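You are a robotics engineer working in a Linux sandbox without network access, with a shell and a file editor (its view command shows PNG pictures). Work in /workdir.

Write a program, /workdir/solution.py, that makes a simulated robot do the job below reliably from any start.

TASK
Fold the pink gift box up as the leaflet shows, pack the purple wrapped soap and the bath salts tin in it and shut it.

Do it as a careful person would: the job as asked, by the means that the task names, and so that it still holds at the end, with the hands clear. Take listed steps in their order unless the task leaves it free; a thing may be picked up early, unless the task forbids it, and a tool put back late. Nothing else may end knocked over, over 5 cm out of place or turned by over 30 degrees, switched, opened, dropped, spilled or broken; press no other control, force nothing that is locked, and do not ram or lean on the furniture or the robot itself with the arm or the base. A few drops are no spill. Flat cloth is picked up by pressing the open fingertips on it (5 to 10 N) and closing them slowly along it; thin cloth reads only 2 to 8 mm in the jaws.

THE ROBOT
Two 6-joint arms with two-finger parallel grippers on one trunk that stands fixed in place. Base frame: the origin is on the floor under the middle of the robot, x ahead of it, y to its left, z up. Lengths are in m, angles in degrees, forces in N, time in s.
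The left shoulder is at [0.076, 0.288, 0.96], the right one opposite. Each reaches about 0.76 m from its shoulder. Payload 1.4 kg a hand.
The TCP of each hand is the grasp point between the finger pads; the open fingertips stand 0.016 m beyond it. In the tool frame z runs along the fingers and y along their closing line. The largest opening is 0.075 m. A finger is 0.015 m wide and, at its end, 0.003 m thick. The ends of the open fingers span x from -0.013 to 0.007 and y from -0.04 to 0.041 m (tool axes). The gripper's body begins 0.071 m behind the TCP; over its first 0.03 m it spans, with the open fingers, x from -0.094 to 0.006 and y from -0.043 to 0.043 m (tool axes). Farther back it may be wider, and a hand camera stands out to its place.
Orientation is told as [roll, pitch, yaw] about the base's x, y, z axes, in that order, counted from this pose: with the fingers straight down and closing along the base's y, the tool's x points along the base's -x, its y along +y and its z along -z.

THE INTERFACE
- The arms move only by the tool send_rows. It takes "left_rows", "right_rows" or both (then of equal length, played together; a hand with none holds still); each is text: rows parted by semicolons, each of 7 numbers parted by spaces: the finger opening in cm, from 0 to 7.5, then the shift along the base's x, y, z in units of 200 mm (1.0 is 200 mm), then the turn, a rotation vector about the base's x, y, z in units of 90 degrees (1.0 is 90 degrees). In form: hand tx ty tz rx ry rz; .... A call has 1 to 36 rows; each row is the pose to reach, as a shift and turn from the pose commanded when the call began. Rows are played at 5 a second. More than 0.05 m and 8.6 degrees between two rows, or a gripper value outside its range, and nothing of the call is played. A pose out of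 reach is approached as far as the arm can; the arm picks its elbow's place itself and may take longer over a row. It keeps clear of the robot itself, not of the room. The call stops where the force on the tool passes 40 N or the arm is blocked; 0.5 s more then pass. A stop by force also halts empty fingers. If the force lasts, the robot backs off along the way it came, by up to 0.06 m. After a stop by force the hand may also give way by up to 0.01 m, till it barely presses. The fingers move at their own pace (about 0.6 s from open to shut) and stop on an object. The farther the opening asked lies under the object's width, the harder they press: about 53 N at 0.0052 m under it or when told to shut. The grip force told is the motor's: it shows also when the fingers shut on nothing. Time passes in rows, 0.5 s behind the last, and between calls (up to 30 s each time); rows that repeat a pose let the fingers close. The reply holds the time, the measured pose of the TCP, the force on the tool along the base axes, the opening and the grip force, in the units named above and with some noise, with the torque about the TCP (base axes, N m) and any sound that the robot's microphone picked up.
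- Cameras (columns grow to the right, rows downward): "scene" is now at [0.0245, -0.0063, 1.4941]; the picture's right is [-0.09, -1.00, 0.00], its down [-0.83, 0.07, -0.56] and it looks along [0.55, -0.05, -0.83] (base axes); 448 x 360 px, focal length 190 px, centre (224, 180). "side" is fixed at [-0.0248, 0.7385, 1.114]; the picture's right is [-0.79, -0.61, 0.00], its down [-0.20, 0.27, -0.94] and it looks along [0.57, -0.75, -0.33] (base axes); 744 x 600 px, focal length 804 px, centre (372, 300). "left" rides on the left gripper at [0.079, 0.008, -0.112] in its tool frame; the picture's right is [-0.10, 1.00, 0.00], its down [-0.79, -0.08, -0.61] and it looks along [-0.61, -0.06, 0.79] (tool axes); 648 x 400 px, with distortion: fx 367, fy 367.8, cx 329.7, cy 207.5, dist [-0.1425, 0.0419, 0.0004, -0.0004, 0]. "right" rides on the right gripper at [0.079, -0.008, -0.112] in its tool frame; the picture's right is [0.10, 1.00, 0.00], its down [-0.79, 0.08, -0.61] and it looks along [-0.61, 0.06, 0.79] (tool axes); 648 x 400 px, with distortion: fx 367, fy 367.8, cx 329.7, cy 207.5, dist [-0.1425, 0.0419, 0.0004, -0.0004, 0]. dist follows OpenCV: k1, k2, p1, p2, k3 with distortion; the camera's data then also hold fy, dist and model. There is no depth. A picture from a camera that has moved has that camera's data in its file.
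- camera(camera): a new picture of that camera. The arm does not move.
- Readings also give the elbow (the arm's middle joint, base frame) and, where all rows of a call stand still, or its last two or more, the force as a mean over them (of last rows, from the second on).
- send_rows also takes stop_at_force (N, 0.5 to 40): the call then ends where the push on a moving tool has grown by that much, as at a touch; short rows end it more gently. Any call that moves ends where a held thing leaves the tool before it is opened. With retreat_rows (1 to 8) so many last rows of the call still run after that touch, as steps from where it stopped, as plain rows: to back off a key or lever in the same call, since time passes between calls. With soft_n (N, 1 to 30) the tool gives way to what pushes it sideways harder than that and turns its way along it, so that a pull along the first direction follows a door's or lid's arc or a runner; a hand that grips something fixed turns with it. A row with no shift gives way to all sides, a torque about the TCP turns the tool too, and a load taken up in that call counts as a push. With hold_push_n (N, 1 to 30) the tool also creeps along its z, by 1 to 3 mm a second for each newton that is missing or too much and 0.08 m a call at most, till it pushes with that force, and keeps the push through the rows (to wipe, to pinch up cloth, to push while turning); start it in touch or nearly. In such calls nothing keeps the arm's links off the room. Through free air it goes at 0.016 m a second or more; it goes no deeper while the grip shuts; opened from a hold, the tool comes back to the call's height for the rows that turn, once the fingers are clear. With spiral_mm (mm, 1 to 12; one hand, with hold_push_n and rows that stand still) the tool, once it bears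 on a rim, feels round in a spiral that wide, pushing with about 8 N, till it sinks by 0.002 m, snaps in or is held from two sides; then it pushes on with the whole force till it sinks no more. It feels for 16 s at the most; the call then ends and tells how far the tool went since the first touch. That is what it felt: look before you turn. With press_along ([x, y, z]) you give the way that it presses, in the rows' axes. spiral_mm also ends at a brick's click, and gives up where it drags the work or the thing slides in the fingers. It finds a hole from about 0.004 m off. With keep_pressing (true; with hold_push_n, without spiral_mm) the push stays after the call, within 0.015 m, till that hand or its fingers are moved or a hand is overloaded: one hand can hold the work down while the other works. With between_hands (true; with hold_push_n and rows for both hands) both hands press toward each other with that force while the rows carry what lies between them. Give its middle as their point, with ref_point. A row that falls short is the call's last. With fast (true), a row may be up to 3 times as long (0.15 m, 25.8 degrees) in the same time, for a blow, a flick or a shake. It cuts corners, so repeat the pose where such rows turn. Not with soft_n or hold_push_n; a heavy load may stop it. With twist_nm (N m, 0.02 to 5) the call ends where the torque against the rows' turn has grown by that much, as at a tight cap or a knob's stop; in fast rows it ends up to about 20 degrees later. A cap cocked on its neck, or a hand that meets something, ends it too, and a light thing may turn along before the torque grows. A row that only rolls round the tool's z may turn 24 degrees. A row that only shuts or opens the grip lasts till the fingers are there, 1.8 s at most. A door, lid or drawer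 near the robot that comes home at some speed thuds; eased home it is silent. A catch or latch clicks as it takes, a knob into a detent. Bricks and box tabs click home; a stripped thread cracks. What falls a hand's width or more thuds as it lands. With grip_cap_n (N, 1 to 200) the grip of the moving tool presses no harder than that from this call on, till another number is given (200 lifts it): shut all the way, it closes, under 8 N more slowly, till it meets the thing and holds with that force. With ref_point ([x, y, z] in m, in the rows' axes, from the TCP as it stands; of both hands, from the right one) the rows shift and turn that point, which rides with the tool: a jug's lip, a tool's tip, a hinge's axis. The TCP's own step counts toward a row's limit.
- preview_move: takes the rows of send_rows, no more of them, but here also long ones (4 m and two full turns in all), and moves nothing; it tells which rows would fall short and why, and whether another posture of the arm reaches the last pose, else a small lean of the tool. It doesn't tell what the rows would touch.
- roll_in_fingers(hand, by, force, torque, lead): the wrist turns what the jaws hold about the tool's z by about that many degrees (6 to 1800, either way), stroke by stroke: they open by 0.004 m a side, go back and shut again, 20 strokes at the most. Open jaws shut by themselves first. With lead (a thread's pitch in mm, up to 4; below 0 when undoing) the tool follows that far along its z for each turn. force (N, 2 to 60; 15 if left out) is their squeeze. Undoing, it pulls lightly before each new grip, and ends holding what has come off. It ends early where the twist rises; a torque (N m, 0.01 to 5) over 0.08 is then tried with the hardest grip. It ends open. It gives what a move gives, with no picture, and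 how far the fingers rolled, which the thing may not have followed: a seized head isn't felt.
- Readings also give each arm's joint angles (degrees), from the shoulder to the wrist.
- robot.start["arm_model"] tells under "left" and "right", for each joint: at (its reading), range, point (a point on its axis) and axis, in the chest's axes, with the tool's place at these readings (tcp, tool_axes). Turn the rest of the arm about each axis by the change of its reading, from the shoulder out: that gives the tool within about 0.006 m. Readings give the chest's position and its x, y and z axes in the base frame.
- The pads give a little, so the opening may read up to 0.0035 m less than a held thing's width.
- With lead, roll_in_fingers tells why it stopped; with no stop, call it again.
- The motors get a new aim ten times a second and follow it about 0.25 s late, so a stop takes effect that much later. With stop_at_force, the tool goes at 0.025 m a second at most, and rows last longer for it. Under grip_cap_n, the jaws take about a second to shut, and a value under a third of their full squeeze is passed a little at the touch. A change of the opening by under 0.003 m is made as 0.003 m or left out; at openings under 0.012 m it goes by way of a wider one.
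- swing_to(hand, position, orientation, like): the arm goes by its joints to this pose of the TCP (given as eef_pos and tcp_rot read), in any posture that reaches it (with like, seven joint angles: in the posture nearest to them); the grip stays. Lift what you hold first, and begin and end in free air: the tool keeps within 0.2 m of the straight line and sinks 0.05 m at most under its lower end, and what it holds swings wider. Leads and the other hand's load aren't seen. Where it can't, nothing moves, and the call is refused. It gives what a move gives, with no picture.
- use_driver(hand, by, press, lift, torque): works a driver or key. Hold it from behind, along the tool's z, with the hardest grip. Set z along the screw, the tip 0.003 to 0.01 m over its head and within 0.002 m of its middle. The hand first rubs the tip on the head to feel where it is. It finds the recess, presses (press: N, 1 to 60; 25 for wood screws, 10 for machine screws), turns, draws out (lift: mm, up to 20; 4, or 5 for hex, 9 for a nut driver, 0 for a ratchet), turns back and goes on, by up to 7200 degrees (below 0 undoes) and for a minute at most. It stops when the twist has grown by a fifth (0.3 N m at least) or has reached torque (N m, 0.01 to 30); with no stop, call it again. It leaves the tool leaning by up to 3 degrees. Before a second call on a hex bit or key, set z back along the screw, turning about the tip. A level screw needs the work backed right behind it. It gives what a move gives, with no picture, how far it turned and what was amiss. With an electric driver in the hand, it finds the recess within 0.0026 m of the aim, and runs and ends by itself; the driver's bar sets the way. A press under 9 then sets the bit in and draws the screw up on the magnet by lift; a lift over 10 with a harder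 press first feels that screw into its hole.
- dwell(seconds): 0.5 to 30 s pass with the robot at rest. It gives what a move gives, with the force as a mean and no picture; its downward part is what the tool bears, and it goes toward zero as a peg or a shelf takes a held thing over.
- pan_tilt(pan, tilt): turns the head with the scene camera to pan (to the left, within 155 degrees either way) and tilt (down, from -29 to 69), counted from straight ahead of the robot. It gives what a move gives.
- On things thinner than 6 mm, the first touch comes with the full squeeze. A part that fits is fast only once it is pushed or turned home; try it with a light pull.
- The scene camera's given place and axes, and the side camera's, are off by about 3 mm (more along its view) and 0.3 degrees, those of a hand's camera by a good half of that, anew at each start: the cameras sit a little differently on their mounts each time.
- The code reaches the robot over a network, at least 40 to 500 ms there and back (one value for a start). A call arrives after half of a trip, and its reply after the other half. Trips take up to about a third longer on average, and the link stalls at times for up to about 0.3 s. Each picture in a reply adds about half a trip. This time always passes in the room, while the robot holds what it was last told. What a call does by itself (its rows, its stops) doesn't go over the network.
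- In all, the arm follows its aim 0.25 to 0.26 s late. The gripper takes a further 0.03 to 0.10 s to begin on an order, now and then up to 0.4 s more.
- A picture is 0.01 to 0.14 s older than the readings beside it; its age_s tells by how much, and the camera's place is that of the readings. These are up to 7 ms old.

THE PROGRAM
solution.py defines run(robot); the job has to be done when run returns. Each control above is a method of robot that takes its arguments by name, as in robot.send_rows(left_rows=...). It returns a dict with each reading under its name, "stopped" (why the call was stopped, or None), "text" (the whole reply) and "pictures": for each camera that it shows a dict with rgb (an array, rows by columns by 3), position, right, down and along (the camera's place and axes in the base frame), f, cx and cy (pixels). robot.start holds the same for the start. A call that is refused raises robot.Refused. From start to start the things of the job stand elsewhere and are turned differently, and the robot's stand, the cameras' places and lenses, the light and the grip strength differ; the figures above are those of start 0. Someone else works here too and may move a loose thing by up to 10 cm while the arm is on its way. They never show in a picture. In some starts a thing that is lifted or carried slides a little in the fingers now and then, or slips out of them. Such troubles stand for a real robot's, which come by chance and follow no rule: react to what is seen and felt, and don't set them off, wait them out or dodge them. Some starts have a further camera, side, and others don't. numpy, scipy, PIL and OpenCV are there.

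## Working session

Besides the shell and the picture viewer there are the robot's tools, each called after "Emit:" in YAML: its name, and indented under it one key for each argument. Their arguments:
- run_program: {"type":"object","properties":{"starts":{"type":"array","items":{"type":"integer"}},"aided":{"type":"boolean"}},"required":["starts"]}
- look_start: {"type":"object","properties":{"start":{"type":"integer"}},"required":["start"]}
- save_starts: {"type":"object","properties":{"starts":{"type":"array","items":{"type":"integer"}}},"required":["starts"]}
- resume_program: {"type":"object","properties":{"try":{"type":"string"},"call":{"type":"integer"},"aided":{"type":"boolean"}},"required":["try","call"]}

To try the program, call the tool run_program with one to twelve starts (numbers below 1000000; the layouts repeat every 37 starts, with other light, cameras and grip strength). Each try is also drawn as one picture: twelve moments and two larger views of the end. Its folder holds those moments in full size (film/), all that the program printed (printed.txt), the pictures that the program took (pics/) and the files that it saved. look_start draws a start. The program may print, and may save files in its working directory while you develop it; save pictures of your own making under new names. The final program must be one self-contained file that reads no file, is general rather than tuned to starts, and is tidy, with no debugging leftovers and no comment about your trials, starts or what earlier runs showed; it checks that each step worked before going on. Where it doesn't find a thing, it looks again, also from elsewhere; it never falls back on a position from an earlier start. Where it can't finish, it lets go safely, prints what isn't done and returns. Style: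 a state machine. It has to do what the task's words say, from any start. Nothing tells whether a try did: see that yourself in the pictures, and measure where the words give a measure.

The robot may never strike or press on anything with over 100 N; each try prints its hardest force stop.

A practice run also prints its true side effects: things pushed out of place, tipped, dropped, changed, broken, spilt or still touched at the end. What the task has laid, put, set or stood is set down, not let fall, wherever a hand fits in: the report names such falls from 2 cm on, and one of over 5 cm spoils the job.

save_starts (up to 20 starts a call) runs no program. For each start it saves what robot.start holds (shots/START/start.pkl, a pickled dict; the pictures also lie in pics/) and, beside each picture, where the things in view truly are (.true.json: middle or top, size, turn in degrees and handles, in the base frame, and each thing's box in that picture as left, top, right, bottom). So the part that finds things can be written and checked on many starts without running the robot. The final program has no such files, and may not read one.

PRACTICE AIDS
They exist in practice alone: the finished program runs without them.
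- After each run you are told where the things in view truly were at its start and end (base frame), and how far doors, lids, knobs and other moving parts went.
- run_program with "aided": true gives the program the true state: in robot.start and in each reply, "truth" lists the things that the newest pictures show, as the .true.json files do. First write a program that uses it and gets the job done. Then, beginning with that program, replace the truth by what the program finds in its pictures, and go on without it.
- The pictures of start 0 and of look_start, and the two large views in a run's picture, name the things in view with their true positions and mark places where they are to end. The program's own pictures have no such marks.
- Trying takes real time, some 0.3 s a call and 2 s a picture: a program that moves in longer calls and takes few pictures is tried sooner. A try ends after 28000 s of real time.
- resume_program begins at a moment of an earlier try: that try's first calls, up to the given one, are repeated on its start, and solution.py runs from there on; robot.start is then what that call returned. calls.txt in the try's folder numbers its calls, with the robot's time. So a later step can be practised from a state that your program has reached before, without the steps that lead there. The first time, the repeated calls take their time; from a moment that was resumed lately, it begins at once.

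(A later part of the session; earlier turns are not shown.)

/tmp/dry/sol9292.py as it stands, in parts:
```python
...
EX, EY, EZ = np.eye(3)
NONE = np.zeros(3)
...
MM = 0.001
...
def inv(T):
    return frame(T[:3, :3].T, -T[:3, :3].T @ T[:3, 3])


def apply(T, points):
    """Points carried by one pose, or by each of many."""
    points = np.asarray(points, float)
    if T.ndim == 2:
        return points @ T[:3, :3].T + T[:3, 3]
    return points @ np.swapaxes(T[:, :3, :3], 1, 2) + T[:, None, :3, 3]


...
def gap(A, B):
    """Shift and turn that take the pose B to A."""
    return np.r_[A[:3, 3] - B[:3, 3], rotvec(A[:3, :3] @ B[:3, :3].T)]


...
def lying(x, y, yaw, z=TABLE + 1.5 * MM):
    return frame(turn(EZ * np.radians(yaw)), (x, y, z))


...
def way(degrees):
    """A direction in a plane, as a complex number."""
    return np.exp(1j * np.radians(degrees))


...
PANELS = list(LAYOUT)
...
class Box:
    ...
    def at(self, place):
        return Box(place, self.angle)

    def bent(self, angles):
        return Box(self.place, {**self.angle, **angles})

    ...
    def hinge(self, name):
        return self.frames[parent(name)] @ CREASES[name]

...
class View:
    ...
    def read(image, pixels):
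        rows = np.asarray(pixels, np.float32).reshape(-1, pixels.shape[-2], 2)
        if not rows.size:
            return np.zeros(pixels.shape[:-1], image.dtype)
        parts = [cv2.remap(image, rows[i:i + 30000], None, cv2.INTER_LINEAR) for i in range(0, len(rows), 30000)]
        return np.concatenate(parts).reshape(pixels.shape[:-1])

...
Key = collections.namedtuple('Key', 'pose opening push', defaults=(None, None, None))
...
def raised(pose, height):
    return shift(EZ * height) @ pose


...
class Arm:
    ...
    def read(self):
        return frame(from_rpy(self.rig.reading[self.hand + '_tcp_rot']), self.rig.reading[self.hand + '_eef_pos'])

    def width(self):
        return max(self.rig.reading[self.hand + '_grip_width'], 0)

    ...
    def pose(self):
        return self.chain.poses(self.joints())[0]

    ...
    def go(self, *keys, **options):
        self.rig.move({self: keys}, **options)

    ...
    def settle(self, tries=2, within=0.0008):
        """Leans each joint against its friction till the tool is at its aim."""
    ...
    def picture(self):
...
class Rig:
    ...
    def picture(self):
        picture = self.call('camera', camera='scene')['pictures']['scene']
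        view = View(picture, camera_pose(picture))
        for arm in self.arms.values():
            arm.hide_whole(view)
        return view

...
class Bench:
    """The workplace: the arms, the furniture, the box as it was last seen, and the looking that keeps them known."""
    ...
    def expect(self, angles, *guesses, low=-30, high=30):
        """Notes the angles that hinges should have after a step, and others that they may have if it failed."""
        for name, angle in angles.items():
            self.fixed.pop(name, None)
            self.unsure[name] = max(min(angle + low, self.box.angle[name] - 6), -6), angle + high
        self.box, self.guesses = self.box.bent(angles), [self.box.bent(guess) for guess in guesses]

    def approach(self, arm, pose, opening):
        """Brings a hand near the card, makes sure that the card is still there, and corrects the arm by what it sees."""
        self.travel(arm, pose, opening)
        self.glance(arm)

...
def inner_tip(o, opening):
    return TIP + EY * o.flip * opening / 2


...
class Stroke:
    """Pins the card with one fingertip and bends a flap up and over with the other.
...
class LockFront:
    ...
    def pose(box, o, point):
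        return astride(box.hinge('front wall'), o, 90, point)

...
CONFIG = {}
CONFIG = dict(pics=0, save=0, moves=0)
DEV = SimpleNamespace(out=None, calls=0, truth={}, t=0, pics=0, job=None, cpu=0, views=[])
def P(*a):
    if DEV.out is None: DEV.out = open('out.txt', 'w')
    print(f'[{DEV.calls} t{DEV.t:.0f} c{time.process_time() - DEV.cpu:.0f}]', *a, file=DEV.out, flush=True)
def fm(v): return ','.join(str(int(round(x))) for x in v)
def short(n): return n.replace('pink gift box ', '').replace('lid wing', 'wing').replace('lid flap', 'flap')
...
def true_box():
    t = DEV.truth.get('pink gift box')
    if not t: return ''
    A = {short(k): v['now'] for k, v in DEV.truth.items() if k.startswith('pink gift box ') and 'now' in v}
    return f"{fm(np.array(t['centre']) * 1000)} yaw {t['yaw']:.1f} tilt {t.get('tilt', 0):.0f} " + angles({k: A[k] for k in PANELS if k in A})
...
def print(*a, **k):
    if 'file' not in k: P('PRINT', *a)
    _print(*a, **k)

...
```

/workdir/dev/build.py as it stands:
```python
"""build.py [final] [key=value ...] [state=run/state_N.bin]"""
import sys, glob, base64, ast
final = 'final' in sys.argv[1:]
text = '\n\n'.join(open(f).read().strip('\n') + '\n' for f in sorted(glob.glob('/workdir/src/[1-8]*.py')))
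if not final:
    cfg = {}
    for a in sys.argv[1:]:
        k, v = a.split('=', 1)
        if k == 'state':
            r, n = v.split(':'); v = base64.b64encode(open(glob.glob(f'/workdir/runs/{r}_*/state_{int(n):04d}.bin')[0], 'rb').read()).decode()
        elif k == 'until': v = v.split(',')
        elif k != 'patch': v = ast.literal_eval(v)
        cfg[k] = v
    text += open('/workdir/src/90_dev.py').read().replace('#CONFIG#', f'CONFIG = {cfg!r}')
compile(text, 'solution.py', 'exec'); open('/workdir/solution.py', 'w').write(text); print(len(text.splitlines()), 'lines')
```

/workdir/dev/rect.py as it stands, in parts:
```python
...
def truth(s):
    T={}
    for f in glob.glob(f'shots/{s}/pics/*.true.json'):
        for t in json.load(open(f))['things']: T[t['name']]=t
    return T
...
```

```bash
cd /workdir; cat dev/ops.py | cut -c1-240; cat dev/e45.py | cut -c1-240; sed -n 1,140p dev/rob.py | cut -c1-220
```

```text
SIDES = ('left side', 'right side')
def back_off(T, d): return T @ frame(p=(0, 0, -d / 1000))
def product(**k):
    return [dict(zip(k, v)) for v in itertools.product(*k.values())]
import itertools
def pluck_pose(H, L, d, y, flip, tau, a, w=None, z=0):
    e = (L - 1.5j) * np.exp(1j * np.radians(a)) + d - 1.5j; w = abs(e) if w is None else w
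    return hand(H, 90 + np.degrees(np.angle(e)), tau, flip, (-d, y, 1.5 + z), TIP + [0, flip * w / 2000, 0]), w
class Ops(Planner):
    def setup(s, edge, leaflet, tray):
        s.edge = edge; s.table = slab(np.eye(4), (edge, -1, 0.66), (1.2, 1, TABLE))
        s.things = [slab(np.eye(4), (leaflet, -0.15, TABLE), (leaflet + 0.2, 0.25, 0.98)), slab(flat(*tray, TABLE), (-0.095, -0.07, 0), (0.095, 0.07, 0.025))]
    def Hs(s, name, B=None, **a): return hinge(s.B if B is None else B, name, {**s.A, **a})
    def others(s, skip, B=None): return panel_slabs(s.B if B is None else B, s.A, skip)
    def plucks(s, name, L, ys, B=None, tops=(55, 45, 35)):
        H = s.Hs(name, B); d = min(18, 69 - L); opts = product(h=HANDS, flip=(1, -1), tau=(-30, -15, 0, 15, 30), y=ys, top=tops)
        for o in opts:
            p = lambda a, z=0: pluck_pose(H, L, d, o['y'], o['flip'], o['tau'], a, z=z)[0]
            o.update(poses=[p(0, 40), p(0), p(o['top'] / 2), p(o['top'])], cost=abs(o['tau']) / 100 + (max(tops) - o['top']) / 30 + abs(o['y']) / 500, H=H, L=L, d=d)
        return s.rank(opts, 0.07, s.others(family(name) | {PANELS[name][0]}, B))
    def pluck(s, o, cap=11, down=18, under=8):
        h, flip, W = o['h'], o['flip'], o['L'] + o['d'] + 5
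        pose = lambda a, w=None, z=0: pluck_pose(o['H'], o['L'], o['d'], o['y'], flip, o['tau'], a, w, z)
        tips = lambda: [s.at_now(h, o['H'], TIP + [0, m * flip * s.last[h + '_grip_width'] / 2, 0]).round(1) for m in (1, -1)]
        s.transit(h, pose(0, W, 40)[0], W / 1000); s.go(h, pose(0, W, 8)[0], hold=1); s.settle(h, n=2)
        s.at[h] = TIP + [0, flip * 0.012, 0]
        s.go(h, pose(0, W)[0], dict(push=-down * EZ), step=0.004); P('down', *tips())
        T, w = pose(0)
        s.go(h, dict(T=T, grip=(w - under) / 1000), hold=5, grip_cap_n=cap); P('squeeze', *tips(), s.last[h + '_grip_force'])
        s.at[h] = TIP + [0, flip * w / 2000, 0]
        s.go(h, *[dict(T=pose(a)[0], grip=(pose(a)[1] - under) / 1000) for a in np.arange(5, o['top'] + 1, 5)], step=0.02, astep=8, hold=2)
        P('lift', *tips(), s.last[h + '_grip_force'], s.look('lift'))
        T, w = pose(o['top'] * 0.6, W)
        s.go(h, dict(T=T, grip=W / 1000), dict(push=0 * EZ), hold=1, grip_cap_n=200); s.go(h, frame(p=EZ * 0.05) @ s.aim[h]); P('free', s.look())
    def swings(s, name, L, ys, top, B=None, taus=range(-45, 46, 15), grip=20):
        H = s.Hs(name, B); a0 = s.A.get(name, 0); opts = product(h=HANDS, flip=(1, -1), tau=taus, y=ys, more=(10, 30) if a0 > 50 else (30, 40), last=(110, 122, 134))
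        for o in opts:
            phi = min(max(a0 + o['more'], 50), o['last']); p = lambda a, at=None: hand(H, a, o['tau'], o['flip'], polar(L - grip, a if at is None else at, o['y']))
            o.update(poses=[back_off(p(phi, a0), 45), p(phi, a0), *map(p, np.linspace(phi, o['last'], 3))], cost=abs(o['tau']) / 150 + abs(o['y']) / 500 + (phi - a0) / 150 + (134 - o['last']) / 60, H=H, L=L, phi=phi, a0=a0, rg=L - grip)
        return s.rank(opts, 0.025, s.others(family(name) | {PANELS[name][0]}, B))
    def take(s, o):
        assert o['room'] > -0.3
        h, H, a0, phi, flip, L = (o[k] for k in ('h', 'H', 'a0', 'phi', 'flip', 'L')); rg = o['rg']; s.at[h] = TIP
        pose = lambda a, w: hand(H, phi, o['tau'], flip, polar(rg, a, o['y'], 1.5), TIP + [0, flip * w / 2, 0])
        need = lambda a: ((L - rg) * np.sin(np.radians(phi - a)) + 3) / 1000
        T = pose(a0, need(a0)); s.transit(h, back_off(T, 50), need(a0) + 0.028); s.go(h, T, step=0.012)
        s.go(h, dict(grip=need(a0) + 0.002), hold=1)
        s.go(h, *[dict(T=pose(a, need(a)), grip=need(a) if a < phi else 0.0) for a in np.linspace(a0, phi, 4)[1:]], step=0.004, hold=3)
        s.G = inv(H @ bend(phi)) @ pose(phi, 0.003)
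        if s.last['stopped']: s.go(h, dict(T=pose(phi, 0.003), grip=0.0), step=0.004, hold=3)
    def holds(s, names=SIDES, B=None, upright=False, tilt=None):
        opts = product(name=names, h=HANDS, flip=(1, -1), tau=(-40, -20, 0, 20, 40), y=(-30, -10, 10, 30))
        for o in opts:
            a = s.A[o['name']]; phi = 89 if upright else a; T, U = (hand(s.Hs(o['name'], B), phi, o['tau'], o['flip'], polar(30, at, o['y'])) for at in (a, phi))
            K = s.Hs(tilt[0], B) if tilt else np.eye(4)
            o.update(poses=[back_off(T, 45), T, K @ bend(-tilt[1] if tilt else 0) @ inv(K) @ U, U], cost=abs(o['tau']) / 200)
        return s.rank(opts, 0.03, s.others(SIDES, B))
    def grab(s, o, w=0.03):
        h = o['h']; s.at[h] = TIP; s.transit(h, o['poses'][0], w); s.go(h, o['poses'][1], step=0.012, hold=1); s.settle(h, 0.001, 1); s.go(h, dict(grip=0.0), hold=3)
    def rolls(s, name, r, y, top, B=None):
        """Grasps from along the crease."""
        H = s.Hs(name, B); a0 = s.A.get(name, 0); up = np.sign(H[2, 1]); opts = product(h=HANDS, flip=(1, -1), tau=(60, 75, 90, 100), top=(top,))
        for o in opts:
            p = lambda a: hand(H, a, up * o['tau'], o['flip'], polar(r, a, up * y))
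            o.update(poses=[back_off(p(a0), 40), *map(p, np.linspace(a0, o['top'], 6))], cost=abs(o['tau'] - 85) / 100 + (top - o['top']) / 100, H=H, G=inv(H @ bend(a0)) @ p(a0))
        return s.rank(opts, 0.02, s.others(family(name) | {PANELS[name][0]}, B))
    def fronts(s, B=None):
        H = s.Hs('front wall', B); opts = product(h=HANDS, flip=(1, -1), tau=(-30, -15, 0, 15, 30), y=(-30, 0, 30))
        for o in opts:
            o.update(H=H); o.update(poses=[front_pose(o, *k[:4]) for k in FRONT[::3] + FRONT[-1:]], cost=abs(o['tau']) / 100 + abs(o['y']) / 300)
        return s.rank(opts, 0.04, s.others(family('front wall') | {'base', 'left front ear', 'right front ear'}, B))
    def fits(s, B):
        P = np.vstack([place(B @ folded(k, s.A), np.c_[np.vstack([v[3], (v[3] + np.roll(v[3], 1, 0)) / 2]), np.zeros(2 * len(v[3]))] / 1000) for k, v in PANELS.items()])
        return min(slab_gap(b, P).min() for b in s.things + [TRUNK]) > 0.012 and P[:4, 0].min() > s.edge - 0.01
    def carriers(s, goal):
        opts = product(name=[n for n in SIDES if s.A.get(n, 0) > 60], h=HANDS, flip=(1, -1), tau=range(-40, 41, 20), y=(0,))
        for o in opts:
            a = s.A[o['name']]; T, U = (hand(s.Hs(o['name'], B), a, o['tau'], o['flip'], polar(30, a, o['y'])) for B in (s.B, goal))
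            o.update(poses=[back_off(T, 45), T, U, back_off(U, 45)], cost=abs(o['tau']) / 150 + abs(o['y']) / 300)
        return s.rank(opts, 0.03)
    def arrange(s, rate, good=0.8):
        """Moves the box to a place where rate(pose) is good."""
        best = (rate(s.B) + 0.15, None, None); yaw = np.arctan2(s.B[1, 0], s.B[0, 0])
        goals = [flat(x, y, yaw + np.radians(a)) for x in np.arange(0.32, 0.51, 0.045) for y in np.arange(-0.05, 0.26, 0.05) for a in range(-60, 61, 15)]
        far = lambda B: np.linalg.norm(gap(B, s.B) * [1, 1, 1, 0.2, 0.2, 0.2])
        for B in sorted(goals, key=far):
            if best[0] >= good: break
            if not s.fits(B): continue
            score = rate(B)
            if score > best[0]:
                o = s.carriers(B)[0]
                if o['room'] > 0.3: best = (score, B, o)
        score, B, o = best
        if B is not None:
            P('== arrange', round(score, 2), B[:2, 3].round(3), np.degrees(np.arctan2(B[1, 0], B[0, 0])).round(), brief(o))
            s.park(OTHER[o['h']]); s.grab(o); s.carry(o['h'], B); s.drop(o['h']); s.rebox()
    def strokes(s, name, L, ys, top, B=None, leans=(42, 35, 28)):
        H = s.Hs(name, B); a0 = s.A.get(name, 0); d = min(52, 67.5 - L * np.cos(np.radians(a0))); opts = product(h=HANDS, flip=(1, -1), tau=(-30, -15, 0, 15, 30), y=ys, lean=leans)
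        for o in opts:
            o.update(H=H, L=L, d=d, a0=a0, top=top); o['path'] = path = stroke_path(L, d, a0, top, o['lean']); o['top'] = path[-1][0]
            o.update(poses=[pinned(o, *path[0][1:], 30 + L * np.sin(np.radians(a0)))] + [pinned(o, *path[i][1:]) for i in (0, len(path) // 2, -1)], cost=abs(o['tau']) / 100 + (top - o['top']) / 25 + (o['lean'] != 35) / 20 + abs(o['y']) / 50
        return s.rank(opts, 0.07, s.others(family(name) | {PANELS[name][0]}, B))
    def stroke(s, o, cap=12, down=18, wait=0, trace=False):
        assert o['room'] > 0
        h, flip, path = o['h'], o['flip'], o['path']; W = min(74.5, path[0][2] + 7); lean = path[0][1]; clear = 30 + o['L'] * np.sin(np.radians(o['a0']))
        tips = lambda: [s.at_now(h, o['H'], TIP + [0, m * flip * s.last[h + '_grip_width'] / 2, 0]).round(1) for m in (1, -1)]
        s.transit(h, pinned(o, lean, W, clear), W / 1000); s.go(h, pinned(o, lean, W, 8), hold=1, step=0.015); s.settle(h, n=2)
        s.at[h] = TIP + [0, flip * 0.012, 0]
        s.go(h, pinned(o, lean, W), dict(push=-down * EZ), step=0.004); P('down', *tips())
        under = 8 if o['top'] < 96 else 0
        s.go(h, dict(T=pinned(o, lean, path[0][2]), grip=(path[0][2] - under) / 1000), hold=4, grip_cap_n=cap if o['top'] < 96 else 200); P('squeeze', *tips(), s.last[h + '_grip_force'])
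        for part in np.array_split(np.array(path[1:]), 4 if trace else 1):
            s.at[h] = TIP + [0, flip * part[:, 2].mean() / 2000, 0]
            s.go(h, *[dict(T=pinned(o, l, w), grip=(w - under * (a < 100)) / 1000) for a, l, w in part], step=0.02, astep=8, hold=2)
            P('lift', part[-1].round(1), *tips(), s.last[h + '_grip_width'], s.last[h + '_grip_force'], s.look('lift'))
        if wait: s.call('dwell', seconds=wait)
        l = path[-1][1]; w = path[-1][2]
        s.go(h, *[dict(T=pinned(o, l + (min(l, 12) - l) * t, w + (74 - w) * t), grip=(w + (74 - w) * t) / 1000) for t in np.linspace(0, 1, 9)[1:]], dict(push=0 * EZ), hold=1, grip_cap_n=200)
        s.go(h, frame(p=EZ * 0.06) @ s.aim[h]); P('free', s.look())
def front_pose(o, x, z, phi, w):
    """The inner fingertip at (x, z) of the front crease."""
    return hand(o['H'], phi, o['tau'], o['flip'], (x, o['y'], z), TIP + [0, o['flip'] * (w / 2000 + 0.0015), 0])
def _front():
    way = lambda a: np.exp(1j * np.radians(a)); keys = [(135, 40, 55, 0, 0), (115, 14, 55, 0, 0), (88, 8, 55, 0, 0)]
    for a in (15, 30, 45, 60, 75, 90):
        p = (90 - 3j) * way(a); keys.append((p.real, p.imag, 55 + 35 * max(0, a - 30) / 60, 0, 2.2j * way(a)))
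    for g, w in ((15, 20), (30, 40), (45, 55), (60, 55), (75, 55), (90, 55), (105, 50), (120, 43), (135, 35), (150, 25), (165, 16), (180, 7)):
        p = 51.1j + 6.7 * way(90 + g / 2) + (36 - 3j) * way(90 + g); F = 5j * way(90 + g)
        keys.append((p.real, p.imag, 90, w, F if g < 100 else 1j * F.imag))
    return keys
FRONT = _front()
def pinned(o, lean, w, z=0):
    """The hand with one fingertip on the parent panel, o['d'] behind the crease."""
    return hand(o['H'], 90 + lean, o['tau'], o['flip'], (-o['d'], o['y'], 1.5 + z), TIP + [0, o['flip'] * w / 2000, 0])
def stroke_path(L, d, a0, top, most):
    """Flap angle, hand lean and opening along a stroke. The flap's edge sticks to the pad until it stands upright."""
    corner = lambda a: (L - 1.5j) * np.exp(1j * np.radians(a)) + d - 1.5j
    first = -np.degrees(np.arcsin(3 / 72)); bite = (corner(a0) * np.exp(-1j * np.radians(first))).imag; path = []
    sticking = lambda a: np.degrees(np.angle(corner(a)) - np.arcsin(min(1, bite / abs(corner(a)))))
    slides = sticking(90) < 25
    if not slides: top = min(top, 95, 24 if a0 < 3 else 95); top = max(a for a in np.arange(a0, top + 1) if sticking(a) <= most)
    for a in np.linspace(a0, top, int((top - a0) / 5) + 2):
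        lean = max(sticking(min(a, 90)), min(most, a - 80)) if slides else sticking(a)
        w = (corner(a) * np.exp(-1j * np.radians(lean))).real
        if a > 90 + lean: w = (d * np.sin(np.radians(a)) + 1.5 + 1.5 * np.cos(np.radians(a))) / np.sin(np.radians(a - lean))
        if a > 100 and (corner(a) * np.exp(-1j * np.radians(lean))).real < 7: break
        path.append((a, lean, w))
    return path
def with_holder(b, works, names, w, **k):
    def plan(B):
        ws = works(B)
        return b.pair(b.holds(names, B, **k), ws, w) if ws[0]['room'] > 0.3 else (-9, None, None)
    b.arrange(lambda B: plan(B)[0], 1.6); sc, a, o = plan(b.B); P('== pair', round(sc, 2), brief(a), brief(o))
    return a, o
def fold_flap(b, n, L, ys, top=137, wait=15):
    for i in range(8):
        o = b.strokes(n, L, ys, top)[0]; P('== stroke', brief(o)); b.park(OTHER[o['h']])
        b.stroke(o, wait=wait * (o['top'] > top - 6), trace=o['top'] > 140); b.rebox(); guess(b, n, (o['top'] - 12) * 0.58)
        if o['top'] > top - 6: break
def brief(o): return {k: (round(float(v), 2) if isinstance(v, float) else v) for k, v in o.items() if k not in ('poses', 'path', 'H', 'G', 'L', 'd', 'cost', 'K')} if o else None
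DRY = __name__ == 'builtins'
def guess(b, name, a):
    if DRY: b.A[name] = a
def begin(robot, B=None, up=()):
    b = Ops(robot, DQ0)
    for h in up: b.call('send_rows', **{h + '_rows': '; '.join(f'7.4 0 0 {0.24 * i} 0 0 0' for i in range(1, 5))})
    pass; b.B = flat(0.4622, 0.098, np.radians(-13.6)); b.A = {}; b.setup(0.30, 0.68, (0.513, -0.254, np.radians(6)))
    if DRY and not os.environ.get('FROM'): b.look = lambda *a: ''; b.rebox = lambda: None
    for k in ('left front ear', 'right front ear', 'inner wall', 'wall top', 'front wall'): b.truth.setdefault(k, dict(now=90))
    for h in HANDS: b.sync(h, HOME[h])
    b.rebox()
    if DRY: b.look = lambda *a: ''; b.rebox = lambda: None
    return b
import os

def run(robot):
    try: work(robot)
    finally: pickle.dump(LOG, open('log.pkl', 'wb'))
MOUNT = {h: frame(np.array([[-0.10 * m, 1, 0], [-0.79, -0.08 * m, -0.61], [-0.61, -0.06 * m, 0.79]]).T, (0.079, 0.008 * m, -0.112)) for h, m in zip(HANDS, (1, -1))}
def peek(b, point, azimuths, elevations, dists, hands=HANDS, label='peek'):
    """Hand camera aimed at a point (box frame, mm), standing toward the azimuth (box frame)."""
    opts = product(h=hands, az=azimuths, el=elevations, dist=dists, roll=range(0, 360, 30), up=(0, 15))
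    for o in opts:
        a, e = np.radians([o['az'], o['el']]); z = -b.B[:3, :3] @ [np.cos(a) * np.cos(e), np.sin(a) * np.cos(e), np.sin(e)]; x = unit(np.cross(z, EZ))
        C = frame(np.array([x, np.cross(z, x), z]).T @ turn(EZ * np.radians(o['roll'])) @ turn(-EX * np.radians(o['up'])), apply(b.B, np.array(point) / 1000) - z * o['dist'])
        M = MOUNT[o['h']].copy(); u, _, vt = np.linalg.svd(M[:3, :3]); M[:3, :3] = u @ vt
        o.update(poses=[C @ inv(M)], cost=o['dist'] * 3 + o['el'] / 200)
    for h in hands:
        mine = [o for o in opts if o['h'] == h]
        for o, q in zip(mine, b.quality(h, [o['poses'][0] for o in mine], 0.075, panel_slabs(b.B, b.A), True)): o['score'] = min(q, 1) - o['cost'] - 5 * (q < 0.5)
    o = max(opts, key=lambda o: o['score']); P('peek', brief(o)); b.park(OTHER[o['h']]); b.transit(o['h'], o['poses'][0], 0.075); b.shoot(o['h'], label)
< truncated lines 192-310 >
...ws(np.radians(t['yaw'])), end=ends, lean=(0, -6, 6, -12, 12))
    for o in opts:
        R = turn(EZ * o['yaw']) @ DOWN; L = turn(R[:, 0] * np.radians(o['lean'])) @ R; T = frame(L, c + EZ * (-0.007 + width / 2 * abs(np.sin(np.radians(o['lean'])))) - L @ TIP)
        G = inv(T) @ frame(L @ R.T @ turn(EZ * o['yaw']), c); U = B @ frame(turn(EZ * o['end']), (*spot_, 0.0015 + t['size'][2] / 2 + 0.001)) @ inv(G); up = frame(p=EZ * 0.07)
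        o.update(poses=[frame(p=EZ * 0.04) @ back_off(T, 20), T, up @ back_off(T, 20), up @ U, U], cost=abs(o['lean']) / 30)
    b.things, keep = b.things[:1], b.things; o = b.rank(opts, width + 0.012)[0]; b.things = keep; return o
def pack(b, name, width, *a):
    o = packs(b, b.B, name, width, *a); P('== pack', name, brief(o)); h = o['h']; assert o['room'] > 0; ps = o['poses']
    b.park(OTHER[h]); b.at[h] = TIP; b.transit(h, ps[0], 0.07); b.go(h, ps[1], step=0.012, hold=1); b.settle(h); b.go(h, dict(grip=0.0), hold=6, grip_cap_n=15 if 'soap' in name else 40); P(b.wrench(h))
    b.go(h, ps[2], step=0.015); b.transit(h, ps[3]); P(b.wrench(h)); b.go(h, ps[4], step=0.01, hold=1); b.show([h]); b.go(h, dict(grip=width + 0.01), hold=3, grip_cap_n=200); b.go(h, ps[3]); P(b.look('packed'), b.truth[name])
def close_plan(b, B):
    w0, l0, f0 = (b.A[k] for k in ('back wall', 'lid', 'lid flap')); S = lambda w, l, f=f0: {'back wall': w, 'lid': l, 'lid flap': f}
    corner = lambda A, d: apply(B @ folded('lid', A), (0, 0.2556, -0.0015)) + B[:3, :3] @ [0, d, -0.015]
    on = lambda A, y: (B, A, spot(B, A, 'lid', 0, 122.7 + y)); A0, A1 = S(w0, l0), S((w0 + 72) / 2, (l0 + 18) / 2)
    lid = [(B, A0, corner(A0, 0.035)), (B, A0, corner(A0, 0.006)), (B, A1, corner(A1, 0.006)), on(S(72, 18), 110), on(S(86, 22), 70), on(S(91, 30), 34), on(S(91, 47), 34), on(S(91, 63), 34), on(S(91, 75, 106), 34)]
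    at = lambda A, off=0: (B, A, spot(B, A, 'lid flap', 0, 255.6 + (26 if A['lid'] > 70 else 33), off)); p = lambda y, z: apply(B, (0, y / 1000, z / 1000)); A2 = S(90, 63)
    flap = [(B, A0, p(-100, 60)), (B, A2, p(-77, 42)), (B, A2, p(-112, 55)), (B, A2, p(-105, 110)), at(A2, 8), at(A2), at(S(90, 63, 85)), at(S(90, 64, 114)), at(S(90, 71, 112)), at(S(90, 75, 107))]
    ws = touches(b, flap, ('lid flap', 'front wall', 'wall top'))
    if ws[0]['room'] < 0.2: return -9, None, None
    hs = touches(b, lid, ('lid', 'lid flap'), hands=[OTHER[ws[0]['h']]])
    return b.pair(hs, ws, 0.0)
def shut_plan(b, B):
    w0, l0, f0 = (b.A[k] for k in ('back wall', 'lid', 'lid flap')); S = lambda w, l, f=f0: {'back wall': w, 'lid': l, 'lid flap': f}
    corner = lambda A, d: apply(B @ folded('lid', A), (0, 0.2556, -0.0015)) + B[:3, :3] @ [0, d, -0.015]
    on = lambda A, y: (B, A, spot(B, A, 'lid', 0, 122.7 + y)); A0, A1 = S(w0, l0), S((w0 + 72) / 2, (l0 + 18) / 2)
    lid = [(B, A0, corner(A0, 0.035)), (B, A0, corner(A0, 0.006)), (B, A1, corner(A1, 0.006))] + [on(S(w, l), 110) for w, l in ((72, 18), (84, 28), (90, 40), (90, 52), (90, 63), (90, 72), (90, 80), (90, 90))]
    return touches(b, lid, ('lid', 'lid flap'))[0]
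def shut(b):
    a = shut_plan(b, b.B); P('==', brief(a)); g = a['h']; L = a['poses']
    b.at[g] = TIP; B = b.B; Y = B[:3, 1]
    def note(s): b.show([g]); P(s, b.look(s))
    b.transit(g, L[0], 0.0); b.go(g, L[1], step=0.01)
    for i, push in ((2, -0.5 * Y), (3, -Y), (4, -Y), (5, -Y - 0.5 * EZ), (6, -Y - EZ), (7, -Y - EZ), (8, -Y - 1.5 * EZ), (9, -Y - 2 * EZ), (10, -Y - 3 * EZ)):
        b.go(g, dict(T=L[i], push=push), step=0.008, hold=1); note(f'L{i}')
    b.go(g, dict(push=-15 * EZ), hold=2); note('press'); b.call('dwell', seconds=20)
    b.go(g, dict(push=0 * EZ), frame(p=EZ * 0.06) @ b.aim[g], step=0.01); note('free'); b.park(g); b.call('dwell', seconds=30); note('end')
ITEMS = [('purple wrapped soap', 0.052, (-0.028, 0.005), lambda a: (a, a + np.pi), (np.pi / 2, -np.pi / 2)), ('bath salts tin', 0.056, (0.036, 0.005), lambda a: np.arange(12) * np.pi / 6, (0, np.pi))]
def plan(b, B):
    w0, l0, f0 = (b.A[k] for k in ('back wall', 'lid', 'lid flap')); S = lambda w, l, f=f0: {'back wall': w, 'lid': l, 'lid flap': f}
    corner = lambda A, d: apply(B @ folded('lid', A), (0, 0.2556, -0.0015)) + B[:3, :3] @ [0, d, -0.015]
    on = lambda w, l, y, lean=35: (S(w, l), spot(B, S(w, l), 'lid', 0, 122.7 + y, -2), lean); A0, A1 = S(w0, l0), S((w0 + 72) / 2, (l0 + 18) / 2)
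    keys = [(A0, corner(A0, 0.04), 35), (A0, corner(A0, 0.01), 35), (A1, corner(A1, 0.008), 35), on(72, 18, 110), on(84, 28, 92), on(90, 40, 72), on(90, 52, 65), on(90, 63, 64), on(90, 72, 65, 30), on(90, 80, 66, 26), on(90, 90, 66, 21)]
    H = B @ crease('back wall'); hs = product(h=HANDS, flip=(1, -1), tau=(-30, -15, 0, 15, 30))
    for o in hs:
        o['all'] = [hand(H, 90 - lean, o['tau'], o['flip'], apply(inv(H), p) * 1000, TIP + [0, o['flip'] * 0.039, 0]) for A, p, lean in keys]
        o.update(poses=o['all'][::-1][:3] + o['all'][:9], cost=abs(o['tau']) / 150 + max(0, 0.5 - min(box_room(T[None], 0.075, B, {**b.A, **k[0]}, ('lid', 'lid flap', 'back wall'), ('left back ear', 'right back ear'))[0] for T, k in zip(o['
    hs = b.rank(hs, 0.075)
    at = lambda A, off=0: (B, A, spot(B, A, 'lid flap', 0, 255.6 + 29, off))
    p = lambda y, z: apply(B, (0, y / 1000, z / 1000)); A2 = S(90, 63)
    ws = touches(b, [(B, A0, p(-100, 60)), (B, A2, p(-77, 42)), (B, A2, p(-112, 55)), (B, A2, p(-110, 105)), at(S(90, 63), 6), at(S(90, 63, 85)), at(S(90, 63, 114)), at(S(90, 72, 110))], ('lid flap', 'front wall', 'wall top', 'inner wall'))
    return b.pair(hs, ws, 0.0)
def work(robot):
    b = begin(robot)
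    for k in SIDES: b.A.setdefault(k, 89)
    b.arrange(lambda B: plan(b, B)[0], 1.3)
    sc, a, o = plan(b, b.B); L, F = a.pop('all'), o['poses']; P('==', sc, brief(a), brief(o)); g, h = a['h'], o['h']; f0 = b.A['lid flap']
    b.at[h] = TIP; front, rear = (TIP + [0, m * a['flip'] * 0.0375, 0] for m in (1, -1)); b.at[g] = front; B = b.B; Y = B[:3, 1]
    def note(s): b.show([g, h]); P(s, b.look(s), fm(b.at_now(g, B, front)), fm(b.at_now(g, B, rear)))
    b.transit(h, F[0], 0.0); b.go(h, F[1], step=0.01); b.transit(g, L[0], 0.075); b.go(g, L[1], step=0.01)
    for i, push in ((2, -0.5 * Y), (3, -Y), (4, -1.5 * Y), (5, -2 * Y - 0.5 * EZ), (6, -1.5 * Y - EZ), (7, -Y - 1.5 * EZ)): b.go(g, dict(T=L[i], push=push), step=0.008, hold=1); note(f'L{i}')
    b.A.update({'back wall': 90, 'lid': 63}); b.go(g, dict(push=-1.5 * EZ)); b.go(h, *F[2:5], step=0.012); note('ready'); b.at[g] = rear
    S = lambda l, f: {'back wall': 90, 'lid': l, 'lid flap': f}; put = lambda T, p: frame(T[:3, :3], p - T[:3, :3] @ TIP); extra = {g: np.zeros(3), h: np.zeros(3)}
    for l, f, T in [(63, f, L[7]) for f in np.linspace(f0, 114, 5)[1:]] + [(72, 112, L[8])]:
        A = S(l, f); n = (B @ folded('lid flap', A))[:3, 2] * 0.0036 * (f - f0) / 0.029 * 0.8
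        goal = {h: (put(F[0], spot(B, A, 'lid flap', 0, 255.6 + 29)), n), g: (T, -Y * (0.5 + 0.8 * (n @ Y)) - 1.5 * EZ)}
        for i in range(3):
            b.move({k: [dict(T=T, push=p + extra[k])] for k, (T, p) in goal.items()}, step=0.004, quiet=True)
            e = {k: apply(b.aim[k], TIP) - apply(b.true(k), TIP) for k in goal}
            if max(np.linalg.norm(v) for v in e.values()) < 0.003: break
            for k in goal: extra[k] = np.clip(extra[k] + e[k] * [120, 120, 300], -4, 4)
        note(f'{l} {f:.0f}')
    b.at[g] = front; b.go(g, dict(T=L[9], push=b.push[g] - 6 * EZ), step=0.004, hold=1); note('in')
    b.move({h: [dict(push=0 * EZ), frame(p=-Y * 0.02) @ b.aim[h]], g: [dict(push=-Y - 6 * EZ)]}, step=0.01, quiet=True); note('off')
    b.go(g, dict(T=L[10], push=-Y - 12 * EZ), step=0.004, hold=2); note('press'); b.park(h); b.call('dwell', seconds=20)
    b.go(g, dict(push=0 * EZ), back_off(b.aim[g], 50), step=0.01); note('free'); b.park(g); b.call('dwell', seconds=30); note('end')
import time, pickle
LAG = np.radians([0.25, 0.8, 0.5, 0.5, 0.45, 0.38])
KP = np.array([80, 80, 80, 10, 10, 10.0])
TIP = np.array([0, 0, 0.016])
LOG = []
OUT = open('out.txt', 'w')
def P(*a): print(*a, file=OUT, flush=True)
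def fm(v): return ','.join(str(int(round(x))) for x in v)
def tool(B, tip, yaw, lean=(0, 0), at=TIP):
    """tip in mm (box frame), yaw in deg (direction of the hand's body in box frame), lean: wrist displaced toward (x,y) by that many degrees."""
    R = B[:3, :3] @ turn(np.radians([-lean[1], lean[0], 0])) @ turn(EZ * np.radians(yaw)) @ DOWN
    return frame(R, apply(B, np.array(tip) / 1000) - R @ at)
class Rob:
    def __init__(s, robot, dq=None):
        s.r = robot; s.last = robot.start; s.n = 0; s.log = LOG; s.unsure = set(); s.truth = {}
        s.model = ARM_MODEL
        s.chain = {h: Chain(s.model[h], np.array([0, 0, 0.96])) for h in HANDS}
        s.real = {h: s.chain[h].adjusted(dq[h]) if dq else s.chain[h] for h in HANDS}
        s.cmd = {h: s.read(h) for h in HANDS}
        s.aim = {h: s.true(h) for h in HANDS}
        s.lag = {h: np.zeros(6) for h in HANDS}
        s.push = {h: np.zeros(3) for h in HANDS}; s.at = {h: TIP for h in HANDS}
        s.grip = {h: min(0.075, s.last[h + '_grip_width']) for h in HANDS}
        s.note(robot.start); s.B = np.eye(4); s.k = 0
    def note(s, r):
        for t in r.get('truth', []): s.truth[t['name'].replace('pink gift box ', '')] = t
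    def read(s, h): return frame(from_rpy(s.last[h + '_tcp_rot']), s.last[h + '_eef_pos'])
    def q(s, h): return s.chain[h].ik(s.read(h), np.radians(s.last[h + '_joint angles'])[s.chain[h].used])[0]
    def true(s, h): return s.real[h].fk(s.q(h))
    def call(s, name, **k):
        t = time.time(); r = getattr(s.r, name)(**k); s.n += 1
        if 'left_eef_pos' in r: s.last = r
        s.note(r)
        s.log.append((name, k, {a: b for a, b in r.items() if a != 'pictures'}, {h: s.cmd[h].copy() for h in HANDS}))
        extra = [l for l in r['text'].split('\n') if l.split(':')[0].split('_')[0] not in ('time', 'left', 'right', 'chest position', 'chest axes', 'head pan, tilt', 'taken') and 'joints allow' not in l and 'stops so far
        if name != 'camera' and (extra or r.get('stopped')): P(f'#{s.n} {name} stopped={str(r.get("stopped"))[:70]}', extra or '')
        return r
    def shoot(s, cam, name=None):
        r = s.call('camera', camera=cam); d = r['pictures'][cam]
        s.log[-1][2]['pic'] = d; s.log[-1][2]['state'] = {a: b for a, b in s.last.items() if a != 'pictures'}
        if name is not None:
            s.k += 1; im = d['rgb'][..., ::-1].copy(); cv2.putText(im, f'{s.k} {name}', (5, 20), 0, 0.7, (0, 0, 255), 2); cv2.imwrite(f'my_{s.k:03d}_{cam}.jpg', im)
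        return Picture(d)
    def angles(s):
        return ' '.join(f"{''.join(w[0] for w in k.split()) if k != 'lid' else k}={t['now']:.0f}" for k, t in sorted(s.truth.items()) if 'now' in t and abs(t['now']) > 2.5)
    def box(s):
        t = s.truth['pink gift box']; c = np.array(t['centre']); a = np.radians(t['yaw'])
        return flat(c[0], c[1], a)
    def sync(s, h, T):
        q, _ = s.real[h].ik(T, s.q(h)); C = s.chain[h].fk(q)
        s.call('swing_to', hand=h, position=C[:3, 3].tolist(), orientation=to_rpy(C[:3, :3]).tolist())
        s.cmd[h] = C; s.aim[h] = T; s.lag[h] = np.zeros(6); s.show([h])
    def show(s, hands):
        t = s.truth.get('pink gift box'); line = f'#{s.n}'
        for h in hands:
            T = s.true(h); tip = apply(inv(s.B), apply(T, TIP)) * 1000; e = tip - apply(inv(s.B), apply(s.aim[h], TIP)) * 1000
            line += f' |{h[0]} {fm(tip)} e {fm(e)} F {fm(s.B[:3, :3].T @ s.last[h + "_force"])} w{s.last[h + "_grip_width"]*1000:.0f}'
        P(line, '|', s.angles(), '|', fm(apply(inv(s.B), t['centre']) * 1000), int(t['yaw']), t['tilt'] or '')
    def move(s, goals, step=0.03, astep=6.0, hold=0, quiet=False, **k):
        """goals: hand -> list of T or dict(T=, grip=, push=)"""
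        paths = {h: [] for h in goals}
        cur = {h: dict(T=s.aim[h], grip=s.grip[h], push=s.push[h]) for h in goals}
        for i in range(max(len(g) for g in goals.values())):
            tg = {h: g[min(i, len(g) - 1)] for h, g in goals.items()}
            tg = {h: {**cur[h], **(t if isinstance(t, dict) else dict(T=t))} for h, t in tg.items()}
            g = {h: gap(tg[h]['T'] @ frame(p=TIP), cur[h]['T'] @ frame(p=TIP)) for h in goals}
            n = int(np.ceil(max(max(np.linalg.norm(v[:3]) / step, np.degrees(np.linalg.norm(v[3:])) / astep, np.linalg.norm(tg[h]['push'] - cur[h]['push']) / 3, 1e-6) for h, v in g.items())))
            for h in goals:
                A = cur[h]['T'] @ frame(p=TIP)
                paths[h] += [(frame(turn(g[h][3:] * j / n) @ A[:3, :3], A[:3, 3] + g[h][:3] * j / n) @ frame(p=-TIP), tg[h]['grip'], cur[h]['push'] + (np.array(tg[h]['push']) - cur[h]['push']) * j / n) for j in range(1, 
                cur[h] = tg[h]; cur[h]['push'] = np.array(cur[h]['push'], float)
        cmds = {}
        for h in goals:
            paths[h] += [paths[h][-1]] * hold
            ch = s.real[h]; q = ch.solve([s.aim[h]])[0][0]; cmds[h] = []; bad = False
            for T, g, F in paths[h]:
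                (q1,), (e,) = ch.solve([T]); e += np.abs(np.clip(q1, ch.lo, ch.hi) - q1).max()
                if e > 1e-3 and not bad: bad = True; P('UNREACHABLE', h, round(e, 3), np.degrees(q1).round())
                q1 = np.clip(q1, ch.lo, ch.hi)
                s.lag[h] = np.clip(s.lag[h] + 3 * (q1 - q), -LAG, LAG); q = q1
                Tq, J = ch.jac(q)
                qc = q + s.lag[h] + J.T @ np.r_[F, np.cross(Tq[:3, :3] @ s.at[h], F)] / KP
                cmds[h].append((s.chain[h].fk(np.clip(qc, ch.lo + 0.03, ch.hi - 0.03)), g))
            s.aim[h], s.grip[h], s.push[h] = paths[h][-1]
        for a in range(0, len(next(iter(paths.values()))), 36):
            args = {}
            for h in goals:
                A = s.cmd[h]
                args[h + '_rows'] = '; '.join(' '.join(f'{x:.5f}' for x in [g * 100, *(gap(T, A) / np.repeat([0.2, np.pi / 2], 3))]) for T, g in cmds[h][a:a + 36])
                s.cmd[h] = cmds[h][a:a + 36][-1][0]
            r = s.call('send_rows', **args, **k)
            if r['stopped'] or 'out of reach' in r['text']:
                for h in goals: s.cmd[h] = s.read(h); s.aim[h] = s.true(h); s.push[h] = np.zeros(3); s.unsure.add(h)
                break
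        if not quiet: s.show(list(goals))
        return r
    def save(s): pickle.dump(s.log, open('log.pkl', 'wb'))
def _cal(dq, mp, mr, bp, br):
    B = flat(0.4622, 0.098, np.radians(-13.6))
    W = B @ inv(frame(turn(np.radians(br)), np.array(bp) / 1000)) @ inv(B)
    return np.r_[np.radians(dq), np.array(mp) / 1000, np.radians(mr), W[:3, 3], rotvec(W[:3, :3])]
DQ0 = {'left': _cal([0.2, -0.3, 1.7, 1.6, 1.4, 2.5], [0.8, -0.8, -1.2], [-0.1, 0, 0], [-15.8, -2.7, -2.1], [-0.3, 0.5, 0.38]),
       'right': _cal([-0.1, 0.2, 0.6, 0.3, -0.2, 0.3], [-0.2, -0.5, 1.5], [0, -0.1, 0], [-5.8, -0.6, -1.9], [0.46, 0.99, 0.01])}
```

```bash
cd /workdir; grep -n "lift\|squeeze\|down" runs/04[5-9]*/out.txt | head -40 | cut -c1-220; python3 - <<'EOF'
import pickle
log = pickle.load(open('/workdir/runs/066_start0/log.pkl','rb'))
for name,k,r,c in log[:6]: print(name, 'truth' in r, len(r.get('truth',[])))
print(log[2][2]['text'][:1500])
EOF
```

```text
runs/045_start0/out.txt:5:down [-26.9  -0.2  -0.3] [47.3  0.1 -3.2]
runs/045_start0/out.txt:6:squeeze [-25.7  -1.6  -0.5] [34.4 -1.5 -2.6] 3.3
runs/045_start0/out.txt:7:lift [95.6 30.5 44.9] [-28.9  -0.8   0.5] [ 2.3 -0.9 18.3] 0.036 0.0 fw=89 iw=89 lbe=80 llw=105 ls=89 lf=31 rbe=71 rlw=22 rs=89 wt=90 | box 0,0,0 7 
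runs/045_start0/out.txt:11:down [-40.9   0.8  -0.4] [33.3  0.6 -3.1]
runs/045_start0/out.txt:12:squeeze [-38.9  -1.3  -0.7] [28.4 -1.3 -2.8] 0.1
runs/045_start0/out.txt:13:lift [83.9  6.6 52.7] [-39.6  -0.9  -0.4] [12.5 -0.9  6.1] 0.0525 0.0 fw=89 iw=89 lbe=80 llw=85 ls=89 lf=31 rbe=71 rlw=22 rs=89 wt=90 | box -2,-1,0 7 
runs/045_start0/out.txt:14:lift [113.6  33.6  43.3] [-43.4  -0.7   0.5] [-7.8 -0.7 23.9] 0.0426 0.0 fw=89 iw=89 lbe=80 llw=116 ls=89 lf=31 rbe=71 rlw=22 rs=89 wt=90 | box -2,-1,0 7 
runs/045_start0/out.txt:15:lift [138.3  35.   29.2] [-42.4  -0.6   0.4] [-19.1  -0.8  16.6] 0.0284 0.0 fw=89 iw=89 lbe=80 llw=139 ls=89 lf=31 rbe=71 rlw=22 rs=89 wt=90 | box -2,-1,0 7 
runs/045_start0/out.txt:16:lift [163.1  35.   15.7] [-40.8  -0.4   0.4] [-28.2  -0.5   9.3] 0.0155 0.0 fw=89 iw=89 lbe=80 llw=160 ls=89 lf=31 rbe=71 rlw=22 rs=89 wt=90 | box -2,-1,0 7 
runs/045_start0/out.txt:20:down [-24.8  -0.8  -1.4] [48.7 -1.  -3.8]
runs/045_start0/out.txt:21:squeeze [-23.6  -2.3  -0.4] [41.1 -2.5 -2.5] 11.2
runs/045_start0/out.txt:23:lift [95.2 39.7 45.9] [-13.3  -2.9   8.8] [13.5 -2.2 33.2] 0.0363 1.1 fw=89 iw=89 lbe=80 llw=96 ls=89 lf=31 rbe=71 rfe=90 rlw=67 rs=89 wt=90 | box -9,-2,0 8 1
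runs/045_start0/out.txt:28:down [-28.8  -2.6  -1.4] [45.1 -2.7 -3.7]
runs/045_start0/out.txt:29:squeeze [-26.6  -4.3  -0.4] [40.1 -4.6 -2.3] 0.1
runs/045_start0/out.txt:30:lift [63.2 12.4 59.1] [-26.6  -4.7   0.1] [32.5 -4.7 14.1] 0.0607 0.0 fw=89 iw=89 lbe=80 llw=96 ls=89 lf=31 rbe=71 rfe=90 rlw=52 rs=89 wt=90 | box 0,-1,0 9 
runs/045_start0/out.txt:31:lift [92.2 24.5 45.9] [-25.7  -5.    0. ] [15.5 -4.9 19.5] 0.0455 0.0 fw=89 iw=89 lbe=80 llw=96 ls=89 lf=31 rbe=71 rfe=90 rlw=64 rs=89 wt=90 | box -4,-2,0 11 
runs/045_start0/out.txt:32:lift [121.3  35.   29.3] [-27.1  -6.2   1.1] [-1.1 -5.3 19.7] 0.032 11.1 fw=89 iw=89 lbe=80 llw=96 ls=89 lf=31 rbe=71 rfe=90 rlw=68 rs=89 wt=90 | box -11,-5,0 12 
runs/045_start0/out.txt:34:lift [150.3  35.   17.5] [-27.2  -4.8   6.4] [-13.1  -4.4  16.9] 0.0175 2.4 fw=89 iw=89 lbe=80 llw=96 ls=89 lf=31 rbe=71 rfe=90 rlw=101 rs=89 wt=90 | box -20,-4,0 12 1
runs/045_start0/out.txt:39:down [-38.3  -1.9  -1.1] [35.3 -1.8 -3.8]
runs/045_start0/out.txt:40:squeeze [-35.8  -3.6  -0.2] [31.8 -4.  -2.1] 0.1
runs/045_start0/out.txt:41:lift [80.4  8.  53.9] [-35.   -3.9   0.1] [17.5 -3.7  8.5] 0.0531 0.0 fw=89 iw=89 lbe=80 llw=96 ls=89 lf=31 rbe=71 rfe=90 rlw=72 rs=89 wt=90 | box 1,0,0 12 
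runs/045_start0/out.txt:42:lift [110.3  30.3  42.8] [-40.4  -2.2  -0.8] [-3.8 -2.1 20.1] 0.0422 0.0 fw=89 iw=89 lbe=80 llw=96 ls=89 lf=31 rbe=71 rfe=90 rlw=103 rs=89 wt=90 | box 1,0,0 12 
runs/045_start0/out.txt:43:lift [135.1  35.   29.1] [-40.5  -2.3  -1.7] [-16.9  -2.2  14.6] 0.0287 0.0 fw=89 iw=89 lbe=80 llw=96 ls=89 lf=31 rbe=71 rfe=90 rlw=122 rs=89 wt=90 | box 1,0,0 12 
runs/045_start0/out.txt:44:lift [160.   35.   16.8] [-38.5  -2.4  -1.5] [-25.   -2.3   8. ] 0.0165 0.0 fw=89 iw=89 lbe=80 llw=96 ls=89 lf=31 rbe=71 rfe=90 rlw=148 rs=89 wt=90 | box 1,0,0 12 
swing_to True 14
swing_to True 14
camera True 14
camera True 14
send_rows True 16
dwell True 16
taken
```

```bash
cd /workdir; python3 - <<'EOF'
p='dev/build.py'; s=open(p).read()
s=s.replace("""        elif k != 'patch': v""","""        elif k == 'extra': extra = open(f'/workdir/dev/{v}.py').read()
        elif k != 'patch': v""").replace("    cfg = {}\n","    cfg, extra = {}, ''\n").replace("f'CONFIG = {cfg!r}')","f'CONFIG = {cfg!r}') + extra")
open(p,'w').write(s)
EOF
cat > dev/x1.py <<'EOF'

def tru(name): return next(v['now'] for k, v in DEV.truth.items() if short(k) == name)
def trace_do(self, bench, o):
    push, cap = CONFIG['push'], CONFIG['cap']
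    arm, start = o.arm, bench.box.angle[self.name]
    _, lean, opening = self.path(start, o.most)[0]
    wide = min(74.5, opening + 7)
    bench.approach(arm, self.pinned(bench.box, o, lean, wide, 30 + self.length * way(start).imag), wide * MM)
    box = bench.box; H = box.hinge(self.name); c0 = np.array(DEV.truth['pink gift box']['centre'])
    def note(s):
        tips = [apply(inv(H) @ arm.pose(), inner_tip(o, m * arm.width())) * 1000 for m in (1, -1)]
        z = -(H[:3, :3].T @ arm.pose()[:3, 2])
        P(f'   {s:22} a={tru(self.name):5.1f} lean {np.degrees(np.arctan2(-z[0], z[2])):5.1f} w {arm.width() * 1000:.1f} g {bench.rig.reading[arm.hand + "_grip_force"]} pin', tips[0].round(1), 'out', tips[1].round(1),
          'card', fm(H[:3, :3].T @ (DEV.truth['pink gift box']['centre'] - c0) * 1000), 'F', fm(H[:3, :3].T @ bench.rig.reading[arm.hand + '_force']), 'cmd', fm(gap(arm.commanded, arm.read()) * np.repeat([1000, 57.3], 3)))
    path, pinned = self.path(box.angle[self.name], o.most), functools.partial(self.pinned, box, o)
    (_, lean, opening), (top, last_lean, last_opening) = path[0], path[-1]
    squeeze = 8 if top < 96 else 0
    bench.expect({self.name: top * (0.45 if squeeze else 0.57)}, high=25)
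    arm.go(pinned(lean, wide, 8), step=0.015, hold=1)
    arm.settle()
    arm.contact = inner_tip(o, CONFIG.get('at', 0.024))
    arm.go(pinned(lean, wide), Key(push=-push * EZ), step=0.004); note('down')
    arm.go(Key(pinned(lean, opening), (opening - squeeze) * MM), hold=4, grip_cap_n=cap if squeeze else 200); note(f'squeeze {opening:.1f}')
    for a, lean, opening in path[1:]:
        arm.contact = inner_tip(o, opening * MM)
        arm.go(Key(pinned(lean, opening), (opening - squeeze) * MM), step=0.02, turn_step=8); note(f'{a:.0f} {lean:.1f} {opening:.1f}')
    back = np.linspace((last_lean, last_opening), (min(last_lean, 12), 74), 9)[1:]
    arm.go(*(Key(pinned(lean, opening), opening * MM) for lean, opening in back), Key(push=NONE),
           raised(pinned(*back[-1]), 0.07), grip_cap_n=200); note('free')
Stroke.do = trace_do
def true_look(b):
    t = DEV.truth['pink gift box']; v = b.arms['left'].picture()
    b.box = b.box.bent({short(k): v['now'] for k, v in DEV.truth.items() if short(k) in PANELS and 'now' in v}).at(lying(*t['centre'][:2], t['yaw']))
    b.unsure, b.guesses = {}, []; P('TRUE', true_box())
Bench.look = true_look
EOF
python3 dev/build.py state=067:28 extra=x1 push=18 cap=12 time=75 moves=0 pics=0 save=0
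```

```text
2301 lines
```

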